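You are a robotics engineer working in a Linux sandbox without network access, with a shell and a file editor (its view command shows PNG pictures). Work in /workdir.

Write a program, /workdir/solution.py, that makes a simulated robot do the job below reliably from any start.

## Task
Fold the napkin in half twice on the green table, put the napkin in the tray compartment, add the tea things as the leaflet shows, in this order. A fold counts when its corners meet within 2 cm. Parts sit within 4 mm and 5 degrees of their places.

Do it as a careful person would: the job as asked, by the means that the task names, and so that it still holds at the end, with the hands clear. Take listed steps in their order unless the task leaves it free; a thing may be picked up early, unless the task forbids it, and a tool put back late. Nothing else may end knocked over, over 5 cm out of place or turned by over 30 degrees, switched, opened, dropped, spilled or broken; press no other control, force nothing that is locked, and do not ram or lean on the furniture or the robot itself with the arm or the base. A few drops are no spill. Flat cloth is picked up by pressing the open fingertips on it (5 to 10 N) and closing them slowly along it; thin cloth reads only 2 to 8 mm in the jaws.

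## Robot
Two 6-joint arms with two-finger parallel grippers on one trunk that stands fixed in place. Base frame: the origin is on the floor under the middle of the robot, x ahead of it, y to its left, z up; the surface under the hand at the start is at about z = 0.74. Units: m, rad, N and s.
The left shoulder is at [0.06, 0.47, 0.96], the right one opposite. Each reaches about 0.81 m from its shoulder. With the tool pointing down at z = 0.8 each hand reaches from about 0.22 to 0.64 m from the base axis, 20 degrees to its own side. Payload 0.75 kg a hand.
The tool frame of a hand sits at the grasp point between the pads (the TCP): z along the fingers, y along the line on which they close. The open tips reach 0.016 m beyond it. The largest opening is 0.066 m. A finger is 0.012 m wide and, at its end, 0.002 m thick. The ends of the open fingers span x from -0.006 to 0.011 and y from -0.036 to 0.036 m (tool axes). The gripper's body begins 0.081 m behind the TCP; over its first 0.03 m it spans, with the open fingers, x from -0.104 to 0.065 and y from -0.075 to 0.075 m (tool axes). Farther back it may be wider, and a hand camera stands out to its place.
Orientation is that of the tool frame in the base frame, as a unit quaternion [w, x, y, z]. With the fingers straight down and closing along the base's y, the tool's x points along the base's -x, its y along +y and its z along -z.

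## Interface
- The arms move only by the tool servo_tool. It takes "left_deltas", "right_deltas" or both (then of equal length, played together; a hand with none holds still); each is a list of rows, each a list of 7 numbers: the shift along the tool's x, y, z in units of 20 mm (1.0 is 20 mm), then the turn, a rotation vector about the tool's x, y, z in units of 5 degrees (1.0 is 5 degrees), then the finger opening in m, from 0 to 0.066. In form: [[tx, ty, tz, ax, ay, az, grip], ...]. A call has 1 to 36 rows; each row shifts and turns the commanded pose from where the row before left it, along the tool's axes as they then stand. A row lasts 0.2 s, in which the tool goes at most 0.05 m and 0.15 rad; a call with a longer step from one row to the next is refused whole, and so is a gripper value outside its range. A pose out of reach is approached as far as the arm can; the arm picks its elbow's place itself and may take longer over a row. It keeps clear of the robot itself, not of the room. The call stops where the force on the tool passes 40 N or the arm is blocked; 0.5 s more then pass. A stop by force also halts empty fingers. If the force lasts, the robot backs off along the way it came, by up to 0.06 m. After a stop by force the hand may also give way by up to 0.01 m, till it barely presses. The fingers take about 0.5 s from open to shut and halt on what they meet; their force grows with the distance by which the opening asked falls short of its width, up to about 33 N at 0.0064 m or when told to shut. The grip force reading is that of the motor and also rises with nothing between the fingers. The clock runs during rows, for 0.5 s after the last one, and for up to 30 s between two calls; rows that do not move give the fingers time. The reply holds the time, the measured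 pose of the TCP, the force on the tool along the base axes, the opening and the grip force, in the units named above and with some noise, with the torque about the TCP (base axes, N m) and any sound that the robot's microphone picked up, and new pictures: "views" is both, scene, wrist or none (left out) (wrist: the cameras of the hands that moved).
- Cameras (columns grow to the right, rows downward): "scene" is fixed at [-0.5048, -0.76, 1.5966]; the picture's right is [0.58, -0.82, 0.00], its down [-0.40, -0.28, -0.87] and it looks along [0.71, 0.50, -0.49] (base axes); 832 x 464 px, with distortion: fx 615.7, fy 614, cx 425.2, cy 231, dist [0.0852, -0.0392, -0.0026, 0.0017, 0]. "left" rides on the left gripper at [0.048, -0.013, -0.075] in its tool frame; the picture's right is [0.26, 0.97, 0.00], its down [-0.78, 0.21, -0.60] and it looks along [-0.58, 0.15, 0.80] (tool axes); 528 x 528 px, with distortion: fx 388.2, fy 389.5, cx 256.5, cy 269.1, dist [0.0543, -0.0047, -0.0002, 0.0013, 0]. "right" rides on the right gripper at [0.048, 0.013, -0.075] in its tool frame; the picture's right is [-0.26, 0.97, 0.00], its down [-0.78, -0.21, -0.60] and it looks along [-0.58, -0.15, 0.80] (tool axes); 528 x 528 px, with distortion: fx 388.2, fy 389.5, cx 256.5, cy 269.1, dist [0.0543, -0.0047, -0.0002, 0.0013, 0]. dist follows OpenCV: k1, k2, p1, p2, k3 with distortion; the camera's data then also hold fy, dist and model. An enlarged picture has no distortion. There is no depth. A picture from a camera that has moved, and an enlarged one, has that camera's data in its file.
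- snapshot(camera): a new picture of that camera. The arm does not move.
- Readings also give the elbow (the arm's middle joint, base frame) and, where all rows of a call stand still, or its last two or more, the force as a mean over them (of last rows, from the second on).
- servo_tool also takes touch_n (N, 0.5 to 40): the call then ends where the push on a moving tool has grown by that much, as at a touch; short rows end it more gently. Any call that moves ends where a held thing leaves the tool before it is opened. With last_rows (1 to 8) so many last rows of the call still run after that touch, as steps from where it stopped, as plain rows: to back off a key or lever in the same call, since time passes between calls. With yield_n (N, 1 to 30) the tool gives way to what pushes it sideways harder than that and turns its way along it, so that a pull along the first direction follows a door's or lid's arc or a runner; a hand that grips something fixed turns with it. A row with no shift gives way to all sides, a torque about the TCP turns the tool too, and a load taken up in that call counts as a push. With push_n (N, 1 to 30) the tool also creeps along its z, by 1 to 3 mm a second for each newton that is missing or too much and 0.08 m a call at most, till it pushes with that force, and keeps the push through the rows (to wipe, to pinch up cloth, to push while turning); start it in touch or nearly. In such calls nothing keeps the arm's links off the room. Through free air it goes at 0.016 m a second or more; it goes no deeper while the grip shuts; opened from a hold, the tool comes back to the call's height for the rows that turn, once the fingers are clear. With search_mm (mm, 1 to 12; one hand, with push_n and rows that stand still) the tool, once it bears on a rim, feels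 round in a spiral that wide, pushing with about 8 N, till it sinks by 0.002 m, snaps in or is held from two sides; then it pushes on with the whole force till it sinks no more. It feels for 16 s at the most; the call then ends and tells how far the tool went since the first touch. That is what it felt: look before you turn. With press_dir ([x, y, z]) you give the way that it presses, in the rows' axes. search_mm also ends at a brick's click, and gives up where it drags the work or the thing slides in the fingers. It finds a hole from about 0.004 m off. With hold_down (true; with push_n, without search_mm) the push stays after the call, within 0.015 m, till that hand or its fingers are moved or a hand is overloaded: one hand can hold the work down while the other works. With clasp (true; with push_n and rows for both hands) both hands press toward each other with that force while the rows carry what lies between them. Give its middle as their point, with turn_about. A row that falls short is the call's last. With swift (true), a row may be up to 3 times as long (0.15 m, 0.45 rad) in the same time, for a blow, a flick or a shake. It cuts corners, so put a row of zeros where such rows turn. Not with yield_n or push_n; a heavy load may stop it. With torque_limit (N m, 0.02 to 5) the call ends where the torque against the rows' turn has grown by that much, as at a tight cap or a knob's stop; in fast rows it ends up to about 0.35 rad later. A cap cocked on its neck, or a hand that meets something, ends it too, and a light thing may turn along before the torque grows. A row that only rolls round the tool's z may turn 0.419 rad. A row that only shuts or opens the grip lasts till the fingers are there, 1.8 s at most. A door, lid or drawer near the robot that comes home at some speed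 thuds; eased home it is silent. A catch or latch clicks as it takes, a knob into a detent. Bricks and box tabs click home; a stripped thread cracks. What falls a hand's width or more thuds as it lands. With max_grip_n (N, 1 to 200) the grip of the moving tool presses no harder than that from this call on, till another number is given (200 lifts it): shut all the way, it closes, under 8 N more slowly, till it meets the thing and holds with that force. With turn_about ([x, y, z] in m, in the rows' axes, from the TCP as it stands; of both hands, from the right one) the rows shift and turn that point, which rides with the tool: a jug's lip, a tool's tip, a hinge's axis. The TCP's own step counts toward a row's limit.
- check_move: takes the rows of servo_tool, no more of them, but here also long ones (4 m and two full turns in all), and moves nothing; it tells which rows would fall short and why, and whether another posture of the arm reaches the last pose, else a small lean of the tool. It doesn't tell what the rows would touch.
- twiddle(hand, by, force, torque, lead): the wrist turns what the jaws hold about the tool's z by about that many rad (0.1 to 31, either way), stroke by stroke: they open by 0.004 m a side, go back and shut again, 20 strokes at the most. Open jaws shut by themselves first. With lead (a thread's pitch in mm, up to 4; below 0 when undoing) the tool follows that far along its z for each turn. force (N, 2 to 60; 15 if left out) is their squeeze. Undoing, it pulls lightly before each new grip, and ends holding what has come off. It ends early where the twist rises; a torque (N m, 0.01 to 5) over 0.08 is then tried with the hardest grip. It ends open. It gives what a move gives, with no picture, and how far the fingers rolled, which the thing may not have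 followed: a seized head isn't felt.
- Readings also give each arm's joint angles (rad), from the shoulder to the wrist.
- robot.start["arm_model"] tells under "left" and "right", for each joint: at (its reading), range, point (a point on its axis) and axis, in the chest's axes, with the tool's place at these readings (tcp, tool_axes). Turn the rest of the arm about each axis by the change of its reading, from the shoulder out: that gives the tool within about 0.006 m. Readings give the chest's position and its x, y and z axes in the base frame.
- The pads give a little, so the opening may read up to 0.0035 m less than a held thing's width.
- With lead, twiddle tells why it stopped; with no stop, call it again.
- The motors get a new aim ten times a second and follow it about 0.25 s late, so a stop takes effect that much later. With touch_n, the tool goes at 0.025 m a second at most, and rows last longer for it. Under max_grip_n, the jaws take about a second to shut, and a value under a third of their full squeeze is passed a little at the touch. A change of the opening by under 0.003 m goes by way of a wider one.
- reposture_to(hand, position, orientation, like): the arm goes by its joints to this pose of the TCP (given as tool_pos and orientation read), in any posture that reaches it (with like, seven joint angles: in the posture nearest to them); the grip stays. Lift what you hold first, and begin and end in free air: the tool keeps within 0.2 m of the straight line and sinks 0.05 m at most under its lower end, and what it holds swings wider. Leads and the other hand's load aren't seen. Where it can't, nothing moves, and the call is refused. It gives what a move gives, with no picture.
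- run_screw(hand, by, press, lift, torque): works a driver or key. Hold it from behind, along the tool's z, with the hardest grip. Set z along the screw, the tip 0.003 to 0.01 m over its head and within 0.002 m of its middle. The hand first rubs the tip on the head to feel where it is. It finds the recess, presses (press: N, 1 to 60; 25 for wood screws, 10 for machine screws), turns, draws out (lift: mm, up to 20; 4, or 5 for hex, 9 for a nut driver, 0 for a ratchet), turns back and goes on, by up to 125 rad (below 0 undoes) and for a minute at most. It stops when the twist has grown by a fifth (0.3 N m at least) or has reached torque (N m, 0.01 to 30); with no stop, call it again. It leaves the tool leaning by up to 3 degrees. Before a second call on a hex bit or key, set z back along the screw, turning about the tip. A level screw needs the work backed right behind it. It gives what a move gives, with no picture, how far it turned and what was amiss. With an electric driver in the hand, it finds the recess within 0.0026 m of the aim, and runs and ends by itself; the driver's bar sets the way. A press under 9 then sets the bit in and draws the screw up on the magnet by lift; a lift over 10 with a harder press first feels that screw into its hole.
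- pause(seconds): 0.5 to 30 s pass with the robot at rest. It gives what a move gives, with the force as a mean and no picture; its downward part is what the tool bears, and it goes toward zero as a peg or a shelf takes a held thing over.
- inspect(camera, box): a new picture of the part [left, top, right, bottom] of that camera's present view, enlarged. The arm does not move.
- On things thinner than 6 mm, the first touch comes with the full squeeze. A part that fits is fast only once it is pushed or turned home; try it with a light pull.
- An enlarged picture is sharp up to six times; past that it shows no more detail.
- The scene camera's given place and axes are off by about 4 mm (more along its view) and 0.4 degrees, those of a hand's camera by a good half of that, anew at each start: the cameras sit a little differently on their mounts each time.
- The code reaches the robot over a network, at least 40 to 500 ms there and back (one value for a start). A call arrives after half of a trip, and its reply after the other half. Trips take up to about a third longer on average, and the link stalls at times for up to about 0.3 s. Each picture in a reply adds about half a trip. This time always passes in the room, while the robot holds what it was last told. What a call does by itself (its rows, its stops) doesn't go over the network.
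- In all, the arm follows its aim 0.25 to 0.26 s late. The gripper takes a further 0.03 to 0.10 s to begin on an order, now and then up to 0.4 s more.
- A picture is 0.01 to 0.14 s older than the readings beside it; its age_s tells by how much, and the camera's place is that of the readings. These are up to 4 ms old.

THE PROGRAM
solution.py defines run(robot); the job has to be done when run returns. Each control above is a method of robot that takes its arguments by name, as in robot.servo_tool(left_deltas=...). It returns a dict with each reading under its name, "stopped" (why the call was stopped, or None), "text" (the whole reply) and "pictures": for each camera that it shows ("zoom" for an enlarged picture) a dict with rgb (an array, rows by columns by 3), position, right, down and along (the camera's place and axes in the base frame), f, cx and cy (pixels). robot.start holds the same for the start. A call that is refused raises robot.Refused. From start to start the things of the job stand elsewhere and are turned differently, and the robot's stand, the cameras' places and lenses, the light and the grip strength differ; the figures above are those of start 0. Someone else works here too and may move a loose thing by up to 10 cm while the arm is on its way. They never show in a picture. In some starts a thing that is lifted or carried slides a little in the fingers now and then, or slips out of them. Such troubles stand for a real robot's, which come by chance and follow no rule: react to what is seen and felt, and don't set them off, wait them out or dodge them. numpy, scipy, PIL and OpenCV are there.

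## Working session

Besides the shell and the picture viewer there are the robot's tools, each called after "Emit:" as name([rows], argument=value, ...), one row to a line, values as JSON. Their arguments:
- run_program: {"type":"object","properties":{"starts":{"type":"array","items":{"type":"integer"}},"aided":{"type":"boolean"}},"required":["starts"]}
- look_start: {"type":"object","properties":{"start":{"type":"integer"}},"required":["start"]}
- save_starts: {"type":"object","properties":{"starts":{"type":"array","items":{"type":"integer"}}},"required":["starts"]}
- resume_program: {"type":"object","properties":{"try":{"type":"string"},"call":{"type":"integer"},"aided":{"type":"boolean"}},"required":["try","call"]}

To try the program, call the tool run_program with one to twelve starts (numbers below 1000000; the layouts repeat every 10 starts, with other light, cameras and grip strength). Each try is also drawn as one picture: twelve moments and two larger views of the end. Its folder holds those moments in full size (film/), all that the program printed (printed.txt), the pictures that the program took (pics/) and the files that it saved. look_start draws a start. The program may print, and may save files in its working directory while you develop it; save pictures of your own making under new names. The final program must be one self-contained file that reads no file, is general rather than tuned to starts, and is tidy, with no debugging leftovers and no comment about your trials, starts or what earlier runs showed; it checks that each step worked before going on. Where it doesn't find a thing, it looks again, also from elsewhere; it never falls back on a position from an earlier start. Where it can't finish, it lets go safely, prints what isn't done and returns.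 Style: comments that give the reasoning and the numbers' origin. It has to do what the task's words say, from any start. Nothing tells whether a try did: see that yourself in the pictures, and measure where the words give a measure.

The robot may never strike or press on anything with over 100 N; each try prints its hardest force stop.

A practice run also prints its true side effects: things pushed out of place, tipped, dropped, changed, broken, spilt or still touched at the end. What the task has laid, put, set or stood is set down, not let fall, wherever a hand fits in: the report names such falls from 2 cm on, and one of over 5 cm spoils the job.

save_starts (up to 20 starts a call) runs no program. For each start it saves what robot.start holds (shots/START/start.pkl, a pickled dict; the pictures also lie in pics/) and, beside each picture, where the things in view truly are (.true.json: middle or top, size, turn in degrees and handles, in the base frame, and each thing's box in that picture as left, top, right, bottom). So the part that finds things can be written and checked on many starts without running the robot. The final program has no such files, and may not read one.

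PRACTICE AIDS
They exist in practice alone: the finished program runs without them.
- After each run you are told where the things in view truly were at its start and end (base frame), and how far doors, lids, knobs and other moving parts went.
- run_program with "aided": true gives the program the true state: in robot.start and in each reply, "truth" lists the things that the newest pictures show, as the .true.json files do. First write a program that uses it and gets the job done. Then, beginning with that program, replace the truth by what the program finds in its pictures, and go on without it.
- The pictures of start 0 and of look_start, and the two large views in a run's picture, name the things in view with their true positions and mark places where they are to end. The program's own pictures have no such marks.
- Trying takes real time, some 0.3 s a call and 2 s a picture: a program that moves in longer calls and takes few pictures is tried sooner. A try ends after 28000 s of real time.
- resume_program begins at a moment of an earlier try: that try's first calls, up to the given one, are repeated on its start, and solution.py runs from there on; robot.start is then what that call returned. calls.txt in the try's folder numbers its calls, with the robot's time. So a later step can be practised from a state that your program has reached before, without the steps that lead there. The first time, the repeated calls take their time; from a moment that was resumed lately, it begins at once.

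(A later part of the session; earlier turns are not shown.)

```bash
cd /workdir; cat dev/src/f_napkin.py
```

```text
# ---------------------------------------------------------------- the napkin
#
# Pinching crumples this cloth, so corners are never pinched. Both hands pinch the line of the
# fold and lift it until the halves hang side by side, which brings their corners together.
# Then they draw it along while they lower it, so that it comes to lie from the corners on.

NAPKIN = 0.32                            # its side
TOE = np.array([0.008, 0.0, 0.0156])     # the corner of a fingertip that a leaning hand stands on


class Cloth:
    """The smallest rectangle round the napkin, and the views that show it there."""

    def __init__(self, grid, outline, views):
        cell, size, angle = cv2.minAreaRect(outline)
        self.outline = points = grid.point(outline)
        self.views = views
        # The far corners are the ones that have to meet, and they lie flat, unlike a fold.
        left, right = (points[np.argsort(points @ along(wrap(angle, 90) + a))[-5:]].mean(0) for a in (45, -45))
        self.heading = bearing(left - right) - 90 if max(size) * grid.step > 0.25 else wrap(angle, 90)
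        self.ahead, self.left = along(self.heading), along(self.heading + 90)
        self.depth, self.width = (np.ptp(points @ way) for way in (self.ahead, self.left))
        self.middle, self.far = grid.point(cell), (left + right) / 2
        self.fill = cv2.contourArea(cv2.convexHull(outline)) / (size[0] * size[1])

    def folds(self):
        """How often it has been neatly folded in half; None if it lies any other way.

        A fold's ridge takes up as much as 3 cm of a half; lying askew adds as much to it."""
        sides = np.array([self.depth, self.width])
        whole, halved = np.abs(sides - NAPKIN + 0.01) < 0.03, np.abs(sides - NAPKIN / 2 + 0.003) < 0.035
        return int(halved.sum()) if (whole | halved).all() and self.fill > 0.85 else None


def outline_cloth(views, middle):
    """The napkin as these views show it on the level of this point, or None."""
    grid = Grid(middle, 0.33, 0.001)
    pixels = [view.project(grid.points()) for view in views]

    def shown(hues, brightness):
        return np.array([view.sample(p, coloured(view, hues) * view.clear * (view.rgb[..., 1] > brightness)) > 0.5
                         for view, p in zip(views, pixels)])

    seen = shown(" ".join(HUES), -1)
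    ground = cv2.morphologyEx(np.uint8(shown("table wood", 60).any(0)), cv2.MORPH_OPEN, grid.disc(0.006))
    if not ground.any():
        return None
    on_table = cv2.fillConvexPoly(0 * ground, cv2.convexHull(cv2.findNonZero(ground)), 1)
    # What stands up from the table lands elsewhere in each view, so all of them have to agree.
    white = (shown("grey", 100) | ~seen).all(0) * seen.any(0) * on_table
    # Closing bridges the 6 mm stripe that parts the hem from the rest.
    white = cv2.morphologyEx(white, cv2.MORPH_CLOSE, grid.disc(0.014))
    printed = shown("yellow lime pink", 0).any(0)
    best, most = None, 400
    for contour in cv2.findContours(white, cv2.RETR_EXTERNAL, cv2.CHAIN_APPROX_NONE)[0]:
        # The leaflet is white, too, but has far less colour on it.
        if cv2.contourArea(contour) > 4000:
            count = printed[cv2.fillPoly(0 * white, [contour], 1) > 0].sum()
            if count > most:
                best, most = Cloth(grid, contour[:, 0], views), count
    return best


def find_cloth(rig, around):
    """Look at the napkin on the table from both sides, till it is in the middle of the views."""
    cloth = None
    for aside in ((0, 0, 0), (0.08, 0, 0), (-0.08, 0.1, 0), (0, -0.2, 0)):
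        around = cloth.middle if cloth else around + aside
        rig.go({arm: [arm.stretched(around + [-0.05, 0.18 * SIDE[name], 0.24], attitude(-78 * SIDE[name]))]
                for name, arm in rig.arms.items()}, speed=0.2, grip=OPEN, rest=2)
        cloth = outline_cloth([rig.look(name) for name in rig.arms], around)
        if cloth and norm(cloth.middle - around) < 0.05:
            return cloth
    raise Trouble("the napkin was not found")


def find_table_edge(cloth):
    """How near the robot (x) the table is seen to reach in front of the napkin."""
    xs = np.arange(cloth.middle[0] - cloth.depth / 2 - 0.012, 0.1, -0.002)
    points = np.array([[[x, cloth.middle[1] + y, cloth.middle[2]] for y in np.linspace(-0.25, 0.25, 51)] for x in xs])
    green = sum(view.sample(view.project(points), coloured(view, "table") * view.clear * (view.rgb[..., 1] > 70))
                for view in cloth.views)
    return xs[max(np.argmin(np.r_[green.sum(1) > 1.5, False]) - 1, 0)]


def print_shift(cloth, view, point):
    """By how much a hand close above sees the print round a point off where it was surveyed.

    That is the hand's own error here. None if the print doesn't match: it has been moved."""
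    grid = Grid(point, 0.1, 0.001)
    images, seen = (np.array(x) for x in zip(*[v.from_above(grid) for v in cloth.views + [view]]))
    hues = np.array([cv2.GaussianBlur(np.diff(np.log(image + 8)), (0, 0), 1.5) for image in images])
    before = (hues[:-1] * seen[:-1, ..., None]).sum(0) / np.maximum(seen[:-1].sum(0), 1)[..., None]
    inner = np.s_[10:-10, 10:-10]
    usable = seen[-1] & (cv2.erode(np.uint8(seen[:-1].any(0)), grid.disc(0.02)) > 0)
    match = np.nan_to_num(cv2.matchTemplate(np.float32(before), hues[-1][inner], cv2.TM_CCOEFF_NORMED,
                                            mask=np.uint8(usable[inner])), posinf=0, neginf=0)
    _, best, _, cell = cv2.minMaxLoc(cv2.resize(match, None, fx=5, fy=5, interpolation=cv2.INTER_LANCZOS4))
    shift = np.r_[10 - (np.array(cell) - 2) / 5, 0] * grid.step
    NOTE("match", view.camera, best, shift)
    return shift if best > 0.6 and np.abs(shift).max() < 0.009 else None


def on_toe(point, axes):
    return point - axes @ TOE, axes


def touch_down(rig, holds):
    """From just above, set each hand's toes on its (point, axes), without a push."""
    rig.trim({arm: on_toe(point + 0.008 * UP, axes) for arm, (point, axes) in holds.items()}, 0.001, 3)
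    rig.move({arm: [on_toe(*hold)] for arm, hold in holds.items()}, speed=0.03, free=False)


def pinch(rig, holds, squeeze, sweep=None):
    """From just above, pinch the cloth at each hand's (point, axes); returns whether all hold.

    The hands shift by sweep, if given, while their jaws close."""
    swept = None if sweep is None else {arm: on_toe(point + sweep, axes) for arm, (point, axes) in holds.items()}
    touch_down(rig, holds)
    for force in (8, 6, 5, 4, 3)[sweep is not None:]:
        rig.press(holds, force)
        rows = max(1, round(max(arm.width for arm in holds) / (0.011 if sweep is None else 0.008)))
        # The robot may take the sliding cloth for a thing that is lost, or friction for a blow.
        if not rig.fingers(holds, 0.0065, rows, 0, swept):
            break
    # The ridge has to be clamped while the fingers still press, or it sinks out of the jaws.
    # Jaws that rub on the table stall at a few newtons, unless their force is named.
    rig.fingers(holds, 0, rest=1, max_grip_n=squeeze)
    rig.press(holds, 0, rest=2)
    NOTE("pinch", [(arm.width, arm.squeeze) for arm in holds])
    if min(arm.width for arm in holds) > 0.0008:  # a doubled layer reads 1.4 mm or more
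        return True
    rig.fingers(holds, OPEN, rows=4, max_grip_n=200)
    return False


def fold(rig, cloth, holds, opening, squeeze, shift, run):
    """Fold along the line through the holds. That line is laid down over the run, shifted by shift.

    Returns False, with the napkin not lifted, if it has been moved or could not be pinched."""
    def over(height):
        return {arm: [arm.stretched(point + height * UP, axes, TOE, hinge)] for arm, (point, axes) in holds.items()}

    def path(*stations):
        return {arm: [arm.stretched(point + shift + (share - 1) * run + height * UP,
                                    turn(hinge * np.radians(roll)) @ axes, TOE, hinge)
                      for share, height, roll in stations] for arm, (point, axes) in holds.items()}

    hinge = np.cross(UP, unit(run))
    hang = (NAPKIN - opening) / 2 - 0.005  # what lay under and between the fingers is in the jaws
    # The hems have to graze the table till they trail; landing steeply, they fold under.
    # The hands roll over, so that the ridge in their jaws comes to lie as well.
    lift = path((0, hang + 0.018, 25))
    lay = path((0.1, hang + 0.006, 25), (0.46, hang - 0.014, 25), (0.68, hang - 0.04, 25),
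               (0.86, 0.048, 25), (1, 0.008, 25))
    leave = path((1.06, 0.04, 25), (1.03, 0.09, 5))

    rig.go(over(0.04), grip=opening, speed=0.1, rest=2)
    for arm, (point, axes) in holds.items():
        error = print_shift(cloth, rig.look(arm.name), point)
        if error is None:
            return False
        holds[arm] = point + error, axes
    rig.go(over(0.016), speed=0.1, rest=1)
    if not pinch(rig, holds, squeeze):
        rig.go(over(0.06), speed=0.07)
        return False
    rig.go({arm: rise + lift[arm] for arm, rise in over(0.08).items()}, speed=0.07, rest=2)
    NOTE("up", [(arm.width, arm.squeeze) for arm in holds])
    rig.go(lay, speed=0.06, rest=1)
    NOTE("down", [(arm.width, arm.squeeze) for arm in holds])
    rig.fingers(holds, 0.02, rows=2, max_grip_n=200)  # any wider would push the layers apart
    rig.go(leave, speed=0.08)
    return True


def fold_first(rig, cloth):
    """Fold the far half onto the near one; returns where the napkin then is."""
    # The second fold needs both hands on one line, so the half is laid midway between the
    # shoulders, and as near them as the table's edge and the robot's platform (0.31 m) allow.
    end = np.array([max(find_table_edge(cloth) + 0.03, 0.315), 0, rig.table])
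    # The second fold draws the lower layer's corners back by about 5 mm, so that gets more length.
    # If its right hem stuck out, the table would catch it there and drag it out; a line turned
    # by 0.3 degrees covers that hem by 2 mm.
    line, holds = cloth.middle + 0.0025 * cloth.ahead, {}
    for name, arm in rig.arms.items():
        point = line + SIDE[name] * (cloth.width / 2 - 0.045) * along(cloth.heading + 90.3)
        heading = cloth.heading - 90 * SIDE[name]
        holds[arm] = point, attitude(heading, max(12, arm.least_lean([point + 0.08 * UP], heading) or 0))
    rig.go({arm: [arm.stretched(point + 0.12 * UP, axes)] for arm, (point, axes) in holds.items()})
    done = fold(rig, cloth, holds, 0.045, 25, end - cloth.middle, -0.27 * cloth.ahead)
    return end + [0.07, 0, 0] if done else cloth.middle


def fold_second(rig, cloth):
    """Fold the left half onto the right one; returns where the napkin then is."""
    far, near = (cloth.far - inset * cloth.ahead for inset in (0.028, 0.122))
    # With 33 degrees more lean, the near hand's camera box fits under the far hand's body.
    lean = min(rig.right.least_lean([far + 0.02 * UP], cloth.heading) or 0, 15)
    holds = {rig.right: (far, attitude(cloth.heading, lean)), rig.left: (near, attitude(cloth.heading, lean + 33))}
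    beside = on_toe(near + [0, 0.22, 0.16], holds[rig.left][1])
    rig.go({rig.left: [beside]}, speed=0.2)
    rig.go({rig.right: [rig.right.stretched(far + 0.06 * UP, holds[rig.right][1], TOE, cloth.ahead)]})
    rig.go({rig.left: [on_toe(near + [-0.015, 0, 0.06], holds[rig.left][1])]})
    # Only jaws opened all the way gather up enough of the inner layer to hold it.
    end = np.array([cloth.middle[0], -0.075, rig.table])
    done = fold(rig, cloth, holds, OPEN, 11, end - cloth.middle, -0.23 * cloth.left)
    p, axes = rig.left.pose()
    rig.go({rig.left: [(p + [-0.015, 0, 0.01], axes), beside]})
    p, axes = rig.right.pose()
    rig.go({rig.right: [(p + [0, -0.12, 0.08], axes)]})
    return end + 0.065 * cloth.left if done else cloth.middle


def outermost_corners(views, around, heading):
    """Of the napkin's corners near a point, the two farthest to the left and right of the heading."""
    grid = Grid(around, 0.045, 0.0004)
    bare, seen = np.max([[view.sample(view.project(grid.points()), mask * view.clear)
                          for mask in (coloured(view, "table wood"), 1)] for view in views], 0)
    cloth = np.float32(cv2.GaussianBlur(bare, (0, 0), 1) < 0.5)
    outline = largest_patch(cloth)
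    if outline is None:
        return None
    # Round a point of a hem, half is cloth; round a corner, only a quarter.
    disc = grid.disc(0.008)
    sharp = (cv2.filter2D(cloth, -1, disc / disc.sum()) < 0.41) & (cv2.erode(seen, disc) > 0.99)
    corners = grid.point(outline[sharp[outline[:, 1], outline[:, 0]]])
    order = np.argsort(corners @ along(heading + 90))
    return (corners[order[-3:]].mean(0), corners[order[:3]].mean(0)) if len(order) else None


def square_corners(rig, cloth):
    """Slide the four corners together if the layers have fanned out; returns whether they had."""
    arm, heading, gaps = rig.right, cloth.heading + 45, []
    middle = cloth.outline[np.argmax(cloth.outline @ along(heading))]
    for tries_left in range(4, -1, -1):
        views = []
        for side in (-40, 40):   # seen along its length, a hem is in its true place even if it stands up
            over = middle - 0.035 * along(heading + side) + 0.07 * UP
            rig.go({arm: [arm.stretched(over, attitude(heading + side, 10), TOE)]}, grip=OPEN, rest=2)
            views.append(rig.look(arm.name))
        corners = outermost_corners(views, middle, heading)
        if corners is None:
            middle = middle + 0.015 * along(heading + 90 * tries_left)
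            continue
        gaps.append(norm(corners[0] - corners[1]))
        NOTE("corners", corners[0], corners[1], gaps[-1])
        if gaps[-1] < 0.015 or not tries_left:   # 5 mm are kept in hand for what the outline doesn't show
            break
        # Each toe stands on the very hem beside its corner, where no other layer lies under it,
        # and the lean keeps the heels off the upper layers.
        left, right = (corner - 0.0065 * along(heading + side) for corner, side in zip(corners, (-32, 32)))
        middle, opening = (left + right) / 2, min(norm(left - right) - 0.003, OPEN)
        over = arm.stretched(middle + 0.016 * UP, attitude(bearing(left - right) - 90, 30), TOE, unit(left - right))
        rig.go({arm: [over]}, speed=0.1, grip=opening, rest=1)
        touch_down(rig, {arm: (middle, over[1])})
        rig.press([arm], 4)
        NOTE2("squaring", rig, "a")
        rig.fingers([arm], opening - 0.8 * gaps[-1], rows=2, rest=0)
        NOTE2("squaring", rig, "b")
        rig.press([arm], 0)
        rig.go({arm: [over]}, speed=0.06)
    if not gaps or gaps[-1] > 0.02:
        raise Trouble("the napkin's corners are not seen to meet")
    return len(gaps) > 1


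def fold_napkin(rig, around):
    """Fold the napkin twice; returns it as it then lies."""
    for _ in range(7):
        cloth = find_cloth(rig, around)
        NOTE("cloth", cloth.middle, cloth.heading, cloth.depth, cloth.width, cloth.fill, cloth.folds())
        if cloth.folds() == 2:
            rig.park(rig.left)
            return find_cloth(rig, cloth.middle) if square_corners(rig, cloth) else cloth
        if cloth.folds() is None:
            raise Trouble("the napkin lies neither flat nor neatly folded")
        around = (fold_first, fold_second)[cloth.folds()](rig, cloth)
    raise Trouble("the napkin could not be pinched")


def draw_napkin(rig, cloth, tray):
    """Take the folded napkin by the edge of its last fold and draw it into the compartment."""
    arm = rig.right

    def held(point, roll):
        return arm.stretched(point, turn(cloth.ahead * np.radians(roll)) @ attitude(cloth.heading), TOE, cloth.ahead)

    # Held 2 cm toward the first fold, which joins the layers, the napkin trails without fanning out.
    edge = cloth.middle - cloth.width / 2 * cloth.left - 0.02 * cloth.ahead
    edge[2] = rig.table + 0.002 + TRAY_FLOOR * (tray.distance(edge) < 0)
    rig.go({arm: [held(edge + 0.01 * cloth.left + 0.06 * UP, 6)]}, grip=OPEN, rest=2)
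    view = rig.look(arm.name)
    insets = np.arange(-0.02, 0.025, 0.001)
    across = edge + insets[:, None, None] * cloth.left + np.linspace(-0.008, 0.008, 9)[:, None] * cloth.ahead
    bare = view.sample(view.project(across), coloured(view, "table wood")).mean(1)
    NOTE("edge", insets[0] + 0.001 * bare.sum())
    if not 5 < bare.sum() < 40 or print_shift(cloth, view, cloth.middle + 0.003 * UP) is None:
        return
    # One finger pins all four layers 27 mm from the edge and stays there, so they don't shear.
    # The other, rolled down onto the table, sweeps the fold up against it.
    grip, sweep = edge + (insets[0] + 0.001 * bare.sum() + 0.0085) * cloth.left, 0.0175 * cloth.left
    rig.go({arm: [held(grip + 0.014 * UP, 6)]}, speed=0.1, grip=0.035, rest=1)
    if pinch(rig, {arm: (grip, held(grip, 6)[1])}, 11, sweep):
        grip = grip + sweep
        end = tray.point(COMPARTMENT, TRAY_FLOOR) + at_height(grip - cloth.middle, 0) - 0.008 * cloth.left
        way = end - grip
        # Kept low, most of the napkin stays lying, so that its layers don't fall open.
        rig.go({arm: [held(grip + share * way + height * UP, 30)
                      for share, height in ((0.07, 0.023), (0.3, 0.038), (0.93, 0.033), (1, 0.008))]},
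               speed=0.07, rest=1)
        NOTE("down", arm.width, arm.squeeze)
        rig.fingers([arm], 0.016, rows=2, max_grip_n=200)
        rig.go({arm: [held(end - 0.03 * cloth.left + height * UP, roll) for height, roll in ((0.04, 30), (0.12, 0))]},
               speed=0.1)
    else:
        rig.go({arm: [held(grip + 0.1 * UP, 0)]}, speed=0.1)


def stow_napkin(rig, cloth):
    """Put the folded napkin in the compartment; returns the tray."""
    rig.park(rig.left)
    tray = find_tray(rig)
    for _ in range(4):
        draw_napkin(rig, cloth, tray)
        tray = find_tray(rig, tray)
        floor = tray.point(COMPARTMENT, TRAY_FLOOR)
        seen = outline_cloth([tray.view], floor)
        if seen and tray.distance(seen.middle) < 0:
            cloth = seen
            NOTE("stowed", cloth.middle - floor, cloth.heading, cloth.depth, cloth.width, cloth.fill, cloth.folds())
            if cloth.folds() != 2:
                raise Trouble("the napkin came undone on its way into the tray")
            if np.abs(tray.place(cloth.outline) - COMPARTMENT).max() < COMPARTMENT_SIDE / 2 + 0.004:
                square_corners(rig, cloth)
                return tray
        else:
            cloth = find_cloth(rig, at_height(cloth.middle, rig.table))
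            rig.park(rig.left)
    raise Trouble("the napkin could not be put in the compartment")
```

```bash
cd /workdir; cat dev/src/a_geom.py dev/src/b_arm.py
```

```text
from collections import namedtuple
from functools import lru_cache
from itertools import combinations, product

import cv2
import numpy as np

UP = np.array([0.0, 0.0, 1.0])
OPEN = 0.066                     # the largest opening of the jaws
TIP = np.array([0.003, 0.0, 0.016])  # midway between the fingers' ends, in tool axes
SIDE = {"left": 1.0, "right": -1.0}


class Trouble(Exception):
    """A step could not be done; the text says which and why."""


# ---------------------------------------------------------------- geometry

def norm(v):
    return float(np.linalg.norm(v))


def unit(v):
    return v / np.maximum(np.linalg.norm(v, axis=-1, keepdims=True), 1e-12)


def turn(vector):
    """The rotation matrix of a rotation vector."""
    return cv2.Rodrigues(np.asarray(vector, float))[0]


def turn_of(matrix):
    """The rotation vector of a rotation matrix."""
    return cv2.Rodrigues(np.ascontiguousarray(matrix))[0].ravel()


def along(degrees):
    return np.array([np.cos(np.radians(degrees)), np.sin(np.radians(degrees)), 0.0])


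def bearing(v):
    return float(np.degrees(np.arctan2(v[1], v[0])))


def wrap(degrees, period=360.0):
    return (degrees + period / 2) % period - period / 2


def at_height(point, z):
    return np.array([point[0], point[1], z], float)


def attitude(heading, lean=0.0):
    """Tool axes for fingers that point down, lean toward the heading and close across it.

    The hand's camera then looks toward the heading, too. Both are in degrees."""
    return turn(UP * np.radians(heading)) @ turn([0, -np.radians(lean), 0]) @ np.diag([-1.0, 1, -1])


def best_fit(misfit, x, tolerance, rounds=6, prior=None, spread=None):
    """Gauss-Newton fit in which misfits far beyond the tolerance count ever less.

    The parameters are drawn toward prior (the first guess if left out) by their spread."""
    x = np.array(x, float)
    prior = x.copy() if prior is None else prior
    pull = np.ones(len(x)) if spread is None else np.asarray(spread, float) ** -2.0
    for _ in range(rounds):
        now = misfit(x)
        slopes = np.array([(misfit(x + step) - now) / 1e-5 for step in 1e-5 * np.eye(len(x))])
        weights = 1 / (1 + (now / max(tolerance, 1.5 * np.median(np.abs(now)))) ** 2)
        x -= np.linalg.solve(slopes * weights @ slopes.T + np.diag(pull),
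                             slopes * weights @ now + pull * (x - prior))
    return x


class Grid:
    """A level raster on which pictures are laid out as if seen from straight above."""

    def __init__(self, middle, half, step):
        self.step, self.size = step, int(round(2 * half / step)) + 1
        self.origin = np.asarray(middle, float) - [half, half, 0]

    def point(self, cell):
        cell = np.asarray(cell, float)
        return self.origin + self.step * np.concatenate([cell, 0 * cell[..., :1]], -1)

    def cell(self, point):
        return (np.asarray(point)[..., :2] - self.origin[:2]) / self.step

    def points(self):
        return self.point(np.stack(np.meshgrid(*[np.arange(self.size)] * 2), -1))

    def disc(self, diameter):
        size = int(diameter / self.step) | 1
        return cv2.getStructuringElement(cv2.MORPH_ELLIPSE, (size, size))


class View:
    """A picture, its lens, and its camera's pose both as read and as corrected."""

    def __init__(self, camera, picture):
        self.camera = camera
        self.rgb = np.asarray(picture["rgb"], np.float32)
        self.focal = np.array([picture["f"], picture.get("fy", picture["f"])], float)
        self.centre = np.array([picture["cx"], picture["cy"]], float)
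        self.dist = np.array(picture.get("dist", np.zeros(5)), float)
        u, _, v = np.linalg.svd(np.array([picture[k] for k in ("right", "down", "along")], float).T)
        self.read = (np.array(picture["position"], float), u @ v)
        self.place, self.axes = self.read
        self.joints = None       # of the arm that carries the camera
        self.clear = np.ones(self.rgb.shape[:2], np.float32)  # 0 where the robot hides the view

    def balance(self, white):
        """Take out the colour cast. The 8 keeps the grain of dark pixels out of the logarithms."""
        self.rgb = self.rgb / white
        self.logs = np.log(cv2.GaussianBlur(self.rgb, (0, 0), 0.7) + 8)
        self.hues = None

    def project(self, points, pose=None):
        place, axes = pose or (self.place, self.axes)
        c = (np.asarray(points, float) - place) @ axes
        x, y = (c[..., k] / np.maximum(c[..., 2], 1e-3) for k in (0, 1))
        k1, k2, p1, p2, k3 = self.dist
        r2 = np.minimum(x * x + y * y, 1.5)  # the lens formula only holds inside the picture
        radial = 1 + r2 * (k1 + r2 * (k2 + r2 * k3))
        xc, yc = np.clip(x, -1.3, 1.3), np.clip(y, -1.3, 1.3)
        u = x * radial + 2 * p1 * xc * yc + p2 * (r2 + 2 * xc * xc)
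        v = y * radial + 2 * p2 * xc * yc + p1 * (r2 + 2 * yc * yc)
        return np.stack([u, v], -1) * self.focal + self.centre

    def sample(self, pixels, image=None):
        """The image's values at a 2-d array of pixels; 0 outside the picture."""
        pixels = np.clip(pixels, -9999, 9999).astype(np.float32)
        return cv2.remap(self.rgb if image is None else image, pixels, None, cv2.INTER_LINEAR)

    def from_above(self, grid):
        """The picture laid out on the grid, and which cells it really shows."""
        pixels = self.project(grid.points())
        return self.sample(pixels), self.sample(pixels, self.clear) > 0.99

    def normals(self, points, tangents, pose=None):
        """Pixels of outline points, and the directions across the outline there."""
        pixels = self.project(points, pose)
        run = unit(self.project(points + 1e-4 * unit(tangents), pose) - pixels)
        return pixels, np.stack([-run[..., 1], run[..., 0]], -1)


# ---------------------------------------------------------------- one arm

# A finger's corners in tool axes, y counted from the jaw's face, and boxes round the hand's
# rail, body and two cameras. They come from the robot's description and from pictures.
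FINGER = 1e-3 * np.array([[8.1, 0, 15.7], [8.1, 2.9, 15.7], [-1.6, 0, 15.7], [-1.6, 2.9, 15.7],
                          [12.1, 11.5, -4.5], [12.1, 0, -4.5], [-8.8, 0, -4.5],
                          [22, 31, -50], [22, 8, -50], [-25, 6, -50], [-25, 31, -50]])
HAND = 1e-3 * np.array([[[-25, -75, -111], [25, 75, -75]], [[-38, -38, -230], [38, 38, -81]],
                        [[25, -32, -125], [68, 32, -68]], [[-125, -45, -155], [-25, 45, -85]]])


def box_corners(low, high):
    return np.array([[x, y, z] for x in (low[0], high[0]) for y in (low[1], high[1]) for z in (low[2], high[2])])


class Arm:
    """An arm's kinematics, the errors of its readings and the play that friction gives it."""

    JOINTS = [0, 1, 3, 4, 5, 6]  # of the seven angles that are read, the third is always 0
    # Likely sizes of the errors, after the robot's description: six joint zeros (rad), sag of
    # four joints (rad per m of lever), and the camera's shift (m) and turn (rad) on its mount.
    SPREAD = np.r_[0.02, 0.015, 0.015, 0.05, 0.04, 0.06, [0.02] * 4, [0.003] * 3, [0.005] * 3]
    # N m per rad, from how the force reading grows as the command sinks into the table.
    STIFFNESS = np.array([230.0, 230, 230, 80, 80, 80])

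    def __init__(self, name, start):
        self.name = name
        model = start["arm_model"][name]
        chest = np.round(start["chest position"], 3)  # the trunk stands upright and still
        self.zero = np.array(model["at"])[self.JOINTS]
        self.limits = np.array(model["range"])[self.JOINTS]
        self.pivots = np.array(model["point"])[self.JOINTS] + chest
        self.hinges = unit(np.array(model["axis"])[self.JOINTS])
        self.tcp = np.array(model["tcp"]) + chest
        u, _, v = np.linalg.svd(np.array(model["tool_axes"]).T)
        self.tool_axes = u @ v
        self.shoulder = self.pivots[1]
        self.errors = np.zeros(len(self.SPREAD))
        self.push = 0.0          # the force with which the tool is to press down
        self.bias = np.zeros(6)  # by how much commands have to differ from the angles wanted
        self.update(start)
        self.grip = OPEN if self.width > 0.06 else self.width
        self.restart(*self.chain(self.joints - self.droop(self.joints))[:2])

    def update(self, reply):
        self.width = float(reply[self.name + "_grip_width"])
        self.squeeze = float(reply[self.name + "_grip_force"])
        self.force = np.array(reply[self.name + "_force"], float)
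        self.elbow = np.array(reply[self.name + "_elbow"], float)
        # The angles are rounded to 1 mrad, the position to 0.1 mm, so the latter refines them.
        joints = np.array(reply[self.name + "_joint angles"], float)[self.JOINTS]
        position, _, jacobian = self.chain(joints)
        self.joints = joints + np.linalg.pinv(jacobian[:3]) @ (reply[self.name + "_tool_pos"] - position)

    def chain(self, joints):
        """The tool's position, axes and Jacobian at these angles."""
        rotation, shift, hinges, pivots = np.eye(3), np.zeros(3), [], []
        for hinge, pivot, angle in zip(self.hinges, self.pivots, joints - self.zero):
            hinges.append(rotation @ hinge)
            pivots.append(rotation @ pivot + shift)
            step = turn(hinge * angle)
            shift = shift + rotation @ (pivot - step @ pivot)
            rotation = rotation @ step
        position = rotation @ self.tcp + shift
        jacobian = np.hstack([np.cross(hinges, position - np.array(pivots)), hinges]).T
        return position, rotation @ self.tool_axes, jacobian

    def solve(self, position, axes, joints):
        """The angles, near the given ones, that put the tool at this pose."""
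        for _ in range(60):
            p, r, jacobian = self.chain(joints)
            miss = np.r_[position - p, turn_of(axes @ r.T)]
            if norm(miss) < 3e-5:
                return joints
            step = np.linalg.solve(jacobian.T @ jacobian + 1e-6 * np.eye(6), jacobian.T @ miss)
            joints = joints + step * min(1.0, 0.4 / norm(step))
        raise Trouble(f"the {self.name} hand can't reach {np.round(position, 3)}")

    def misread(self, joints, errors=None):
        """By how much the true angles exceed these readings."""
        errors = self.errors if errors is None else errors
        return errors[:6] - np.r_[0, errors[6:10], 0] * self.chain(joints)[2][2]

    def pose(self, joints=None, errors=None):
        """Where the tool truly is."""
        joints = self.joints if joints is None else joints
        return self.chain(joints + self.misread(joints, errors))[:2]

    def mount(self, view, errors=None):
        """The camera's true place and axes in the tool's frame."""
        errors = self.errors if errors is None else errors
        p, r, _ = self.chain(view.joints)
        return r.T @ (view.read[0] - p) + errors[10:13], turn(errors[13:]) @ r.T @ view.read[1]

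    def camera_pose(self, view, errors=None):
        p, r = self.pose(view.joints, errors)
        place, axes = self.mount(view, errors)
        return p + r @ place, r @ axes

    def fingers(self):
        """The corners of both fingers."""
        p, r = self.pose()
        return [p + ((FINGER + [0, self.width / 2, 0]) * [1, side, 1]) @ r.T for side in (1, -1)]

    def links(self):
        """The corners of boxes round the hand's body and round the forearm."""
        p, r = self.pose()
        cube = box_corners(-0.035 * np.ones(3), 0.035 * np.ones(3))
        return [p + box_corners(*box) @ r.T for box in HAND] + [np.r_[p - 0.2 * r[:, 2] + cube, self.elbow + cube]]

    def outward(self, point):
        """The heading from the shoulder to this point."""
        return bearing(np.asarray(point)[:2] - self.shoulder[:2])

    def reaches(self, position, axes):
        """Whether the pose is reached 0.04 rad off the joints' ends and with a bent elbow."""
        wrist = position - 0.2 * axes[:, 2]  # the wrist's centre is 0.2 m behind the TCP
        if not 0.17 < norm(wrist - self.shoulder) < 0.594:  # 0.606 m with the arm stretched
            return False
        seed = np.array([0, 0.6, 1.3, 0, 1.3, 0.0])
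        seed[0] = self.hinges[0, 2] * np.radians(self.outward(wrist))
        seed[5] = self.hinges[0, 2] * np.radians(wrap(self.outward(wrist) + 90 - bearing(axes[:, 1])))
        try:
            joints = self.solve(position, axes, seed)
        except Trouble:
            return False
        joints = joints - self.misread(joints)
        inside = (joints > self.limits[:, 0] + 0.04) & (joints < self.limits[:, 1] - 0.04)
        return bool(inside.all() and joints[4] > 0.25)  # a straight wrist is singular

    def least_lean(self, points, heading, offset=TIP):
        """The smallest lean with which the tool's point at offset reaches all points, or None."""
        for lean in range(0, 66, 3):
            axes = attitude(heading, lean)
            if all(self.reaches(p - axes @ offset, axes) for p in points):
                return lean
        return None

    def stretched(self, point, axes, offset=TIP, hinge=None):
        """The pose with the tool's point at offset on this point, tilted as far as reach demands."""
        outward = np.cross(along(self.outward(point)), UP)
        hinge = outward if hinge is None else hinge * np.sign(hinge @ outward)
        for angle in np.radians(np.arange(0, 46, 2.5)):
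            tilted = turn(hinge * angle) @ axes
            if self.reaches(point - tilted @ offset, tilted):
                return point - tilted @ offset, tilted
        raise Trouble(f"the {self.name} hand can't reach {np.round(point, 3)}")

    # A joint only starts to move once its command is ahead of it by its play, and the
    # shoulder also droops under the arm's weight. Both were measured by comparing commands
    # with readings all over the workspace; both grow with the shoulder's lever.

    def droop(self, joints):
        return np.array([0, 0.05 * abs(self.chain(joints)[2][2, 1]), 0, 0, 0, 0])

    def play(self, joints):
        """A sixth less than the measured play, so that corrections don't overshoot."""
        lever = min(abs(self.chain(joints)[2][2, 1]), 0.58)
        return np.array([0.0025, 0.004 + 0.028 * lever, 0.0062, 0.001, 0.003, 0.002])

    def restart(self, position, axes):
        """Take this as the commanded pose, with the joints anywhere in their play."""
        self.command = (position, axes)
        self.aim = self.solve(position, axes, self.joints)
        self.goal, self.ahead = self.joints, np.zeros(6)

    def settle(self):
        """At rest in free air: plan on from where the arm is, and allow for what it is off."""
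        self.goal = self.joints
        self.bias = self.aim - self.goal + self.droop(self.goal) - self.ahead * self.play(self.goal)

    def command_for(self, position, axes):
        """The pose to command next, so that the tool truly gets to the given one."""
        misread = self.misread(self.goal)
        goal = self.solve(position, axes, self.goal + misread) - misread
        if (goal < self.limits[:, 0] - 0.1).any() or (goal > self.limits[:, 1] + 0.1).any():
            raise Trouble(f"the {self.name} arm would run into a joint's end")
        # The play is crossed within two encoder counts (3 mrad) of a joint's turning back.
        self.ahead = np.clip(self.ahead + (goal - self.goal) / 0.0015, -1, 1)
        self.goal = goal
        self.aim = (goal + self.bias - self.droop(goal) + self.ahead * self.play(goal)
                    - self.push * self.chain(goal)[2][2] / self.STIFFNESS)
        return self.chain(self.aim)[:2]


def between(a, b, share):
    """The pose this share of the way from a to b."""
    return a[0] + share * (b[0] - a[0]), a[1] @ turn(share * turn_of(a[1].T @ b[1]))


def steps_between(a, b, shift, angle):
    return max(1, int(np.ceil(max(norm(b[0] - a[0]) / shift, norm(turn_of(a[1].T @ b[1])) / angle))))


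# ---------------------------------------------------------------- the whole robot

class Rig:
    """Moves the hands to true poses and takes pictures with true camera poses."""

    def __init__(self, robot):
        self.robot = robot
        self.left, self.right = Arm("left", robot.start), Arm("right", robot.start)
        self.arms = {"left": self.left, "right": self.right}
        self.scene_errors = np.zeros(6)
        self.scene = View("scene", robot.start["pictures"]["scene"])
        self.table = 0.74        # roughly, as told; the calibration measures it
        self.white = {}          # what white looks like to each camera

    def other(self, arm):
        return self.right if arm is self.left else self.left

    def move(self, paths, speed=0.15, grip=None, rest=0, free=True, **options):
        """Take hands through their lists of poses together; returns why it stopped, if it did.

        grip is the opening to reach by the end. free=False says that the hand ends up touching
        something: the lag is then a push, and must not be taken for an error to correct."""
        last = {arm: arm.pose(arm.goal) for arm in paths}
        plan = {arm: [arm.command] for arm in paths}
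        before = {arm: (arm.goal, arm.ahead, arm.aim) for arm in paths}
        try:
            for poses in zip(*paths.values()):
                goals = dict(zip(paths, poses))
                count = max(steps_between(last[a], goals[a], 0.2 * speed, 0.12) for a in paths)
                for k in range(1, count + 1):
                    elbows = {a: a.goal[2] for a in paths}
                    ends = {a: a.command_for(*between(last[a], goals[a], k / count)) for a in paths}
                    # A nearly straight elbow has to turn slowly, or its friction reads as a blow.
                    parts = max(1 + int(abs(a.goal[2] / elbows[a] - 1) / 0.15) for a in paths)
                    for arm, commands in plan.items():
                        commands += [between(commands[-1], ends[arm], (j + 1) / parts) for j in range(parts)]
                last = goals
        except Trouble:
            for arm in paths:
                arm.goal, arm.ahead, arm.aim = before[arm]
            raise
        rows = {}
        for arm, commands in plan.items():
            grips = np.linspace(arm.grip, arm.grip if grip is None else grip, len(commands))
            rows[arm] = list(zip(commands, grips))[1:]
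            rows[arm] += rows[arm][-1:] * rest
        stopped = self.play(rows, **options)
        if free and not stopped:
            for arm in paths:
                arm.settle()
        return stopped

    def go(self, paths, speed=0.15, final=None, **options):
        """Like move, but sees it through: friction, or cloth that settles in the jaws, can set off
        a stop, so it goes on twice more at half the speed, unless the stop has the words final."""
        for _ in range(3):
            arm = next(iter(paths))
            way = [arm.pose()] + paths[arm]
            stopped = self.move(paths, speed, **options)
            if not stopped or final and final in stopped:
                return stopped
            here = arm.pose()[0]
            leg = int(np.argmin([norm(a[0] - here) + norm(b[0] - here) - norm(a[0] - b[0])
                                 for a, b in zip(way, way[1:])]))
            paths, speed = {a: path[leg:] for a, path in paths.items()}, speed / 2
        raise Trouble("something is in a hand's way")

    def play(self, steps, **options):
        """Send rows of (commanded pose, opening), at most 36 in a call.

        Crossing the joints' play can make a step too long for one row (0.05 m, 0.15 rad)."""
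        rows, last = {arm: [] for arm in steps}, [arm.command for arm in steps]
        for step in zip(*steps.values()):
            parts = max(steps_between(a, b, 0.049, 0.147) for a, (b, _) in zip(last, step))
            for arm, a, (b, grip) in zip(steps, last, step):
                rows[arm] += [(between(a, b, k / parts), grip) for k in range(1, parts)] + [(b, grip)]
            last = [pose for pose, _ in step]
        for first in range(0, len(next(iter(rows.values()))), 36):
            deltas, ways = {}, {}
            for arm in rows:
                ways[arm] = [arm.command]
                deltas[arm.name + "_deltas"] = []
                for (position, axes), grip in rows[arm][first:first + 36]:
                    p, r = arm.command
                    row = np.r_[r.T @ (position - p) / 0.02, np.degrees(turn_of(r.T @ axes)) / 5,
                                np.clip(grip, 0, OPEN)]
                    deltas[arm.name + "_deltas"].append(row.round(6).tolist())
                    arm.command, arm.grip = (position, axes), row[6]
                    ways[arm].append(arm.command)
            reply = self.robot.servo_tool(**deltas, **options)
            for arm in self.arms.values():
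                arm.update(reply)
            if reply["stopped"]:
                # The command is now the reading, or lies on its way as far as the tool has got.
                for arm, way in ways.items():
                    if rows[arm][0][1] != rows[arm][-1][1]:
                        arm.grip = arm.width  # the jaws were on their way, too
                    p, r, _ = arm.chain(arm.joints)
                    near = [between(a, b, s) for a, b in zip(way, way[1:]) for s in np.linspace(0, 1, 11)]
                    if "measured one" in reply["stopped"]:
                        near = [(p, r)]
                    arm.restart(*min(near, key=lambda c: norm(c[0] - p) + 0.1 * norm(turn_of(r.T @ c[1]))))
                return reply["stopped"]
        return None

    def fingers(self, arms, opening, rows=1, rest=2, poses=None, **options):
        """Bring the jaws to this opening over so many rows; the hands stay, or go to the poses."""
        plan = {arm: [] for arm in arms}
        for arm in arms:
            start = arm.pose(arm.goal)
            for row, grip in enumerate(np.linspace(arm.grip, opening, rows + 1)[1:]):
                share = min(1.0, (row + 2) / rows)  # the soft arm needs a row's lead over the jaws
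                plan[arm].append((arm.command_for(*between(start, poses[arm], share)) if poses else arm.command, grip))
            plan[arm] += plan[arm][-1:] * rest
        return self.play(plan, **options)

    def press(self, arms, force, rest=1):
        """Where the tools are, bring their downward push to this force over three rows.

        Each joint is wound up by its own share of the load, so the tool neither tilts nor skids."""
        rows = {arm: [] for arm in arms}
        for arm in arms:
            pose = arm.pose(arm.goal)
            for arm.push in np.linspace(arm.push, force, 4)[1:]:
                rows[arm].append((arm.command_for(*pose), arm.grip))
            rows[arm] += rows[arm][-1:] * rest
        return self.play(rows)

    def trim(self, goals, within=0.001, tries=4):
        """Repeat the move to a pose in free air until the readings say that the tool is there."""
        for _ in range(tries):
            off = {arm: [goal] for arm, goal in goals.items()
                   if norm((arm.pose()[0] - goal[0]) * [1, 1, 0.5]) > within}
            if not off or self.move(off, speed=0.02, rest=1):
                return

    def park(self, *arms):
        """Raise hands (both, if none is named) out of the way, in front of their shoulders."""
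        self.go({arm: [(at_height(arm.shoulder + [0.24, 0, 0], self.table + 0.3), attitude(0))]
                 for arm in arms or self.arms.values()}, speed=0.2)

    def locate(self, view):
        """Give a view its camera's true pose."""
        if view.camera == "scene":
            view.place = view.read[0] + self.scene_errors[:3]
            view.axes = turn(self.scene_errors[3:]) @ view.read[1]
        else:
            view.place, view.axes = self.arms[view.camera].camera_pose(view)

    def look(self, camera, around=None, half=0.2):
        """A new picture; the scene camera's is enlarged to the square round a point if given."""
        if camera == "scene" and around is not None:
            box = self.scene.project(around + half * np.array([[1, 1, 0], [1, -1, 0], [-1, -1, 0], [-1, 1, 0]]))
            size = np.array(self.scene.rgb.shape[1::-1])
            low = np.clip(box.min(0), 0, size - 60)
            high = np.clip(box.max(0), low + 60, size)
            reply = self.robot.inspect(camera=camera, box=[int(v) for v in (*low, *high)])
            view = View(camera, reply["pictures"]["zoom"])
        else:
            view = View(camera, self.robot.snapshot(camera=camera)["pictures"][camera])
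        if camera in self.arms:
            view.joints = self.arms[camera].joints
        view.balance(self.white.get(camera, 1.0))
        self.locate(view)
        self.mask_robot(view)
        return view

    def mask_robot(self, view):
        """Blank what hands and arms hide in the view."""
        for arm in self.arms.values():
            solids = arm.fingers() if arm.name == view.camera else arm.fingers() + arm.links()
            for corners in solids:
                if ((corners - view.place) @ view.axes[:, 2]).min() > 0.01:
                    hull = cv2.convexHull(view.project(corners).round().astype(np.int32))
                    cv2.fillConvexPoly(view.clear, hull, 0)
                    cv2.polylines(view.clear, [hull], True, 0, 7)
```

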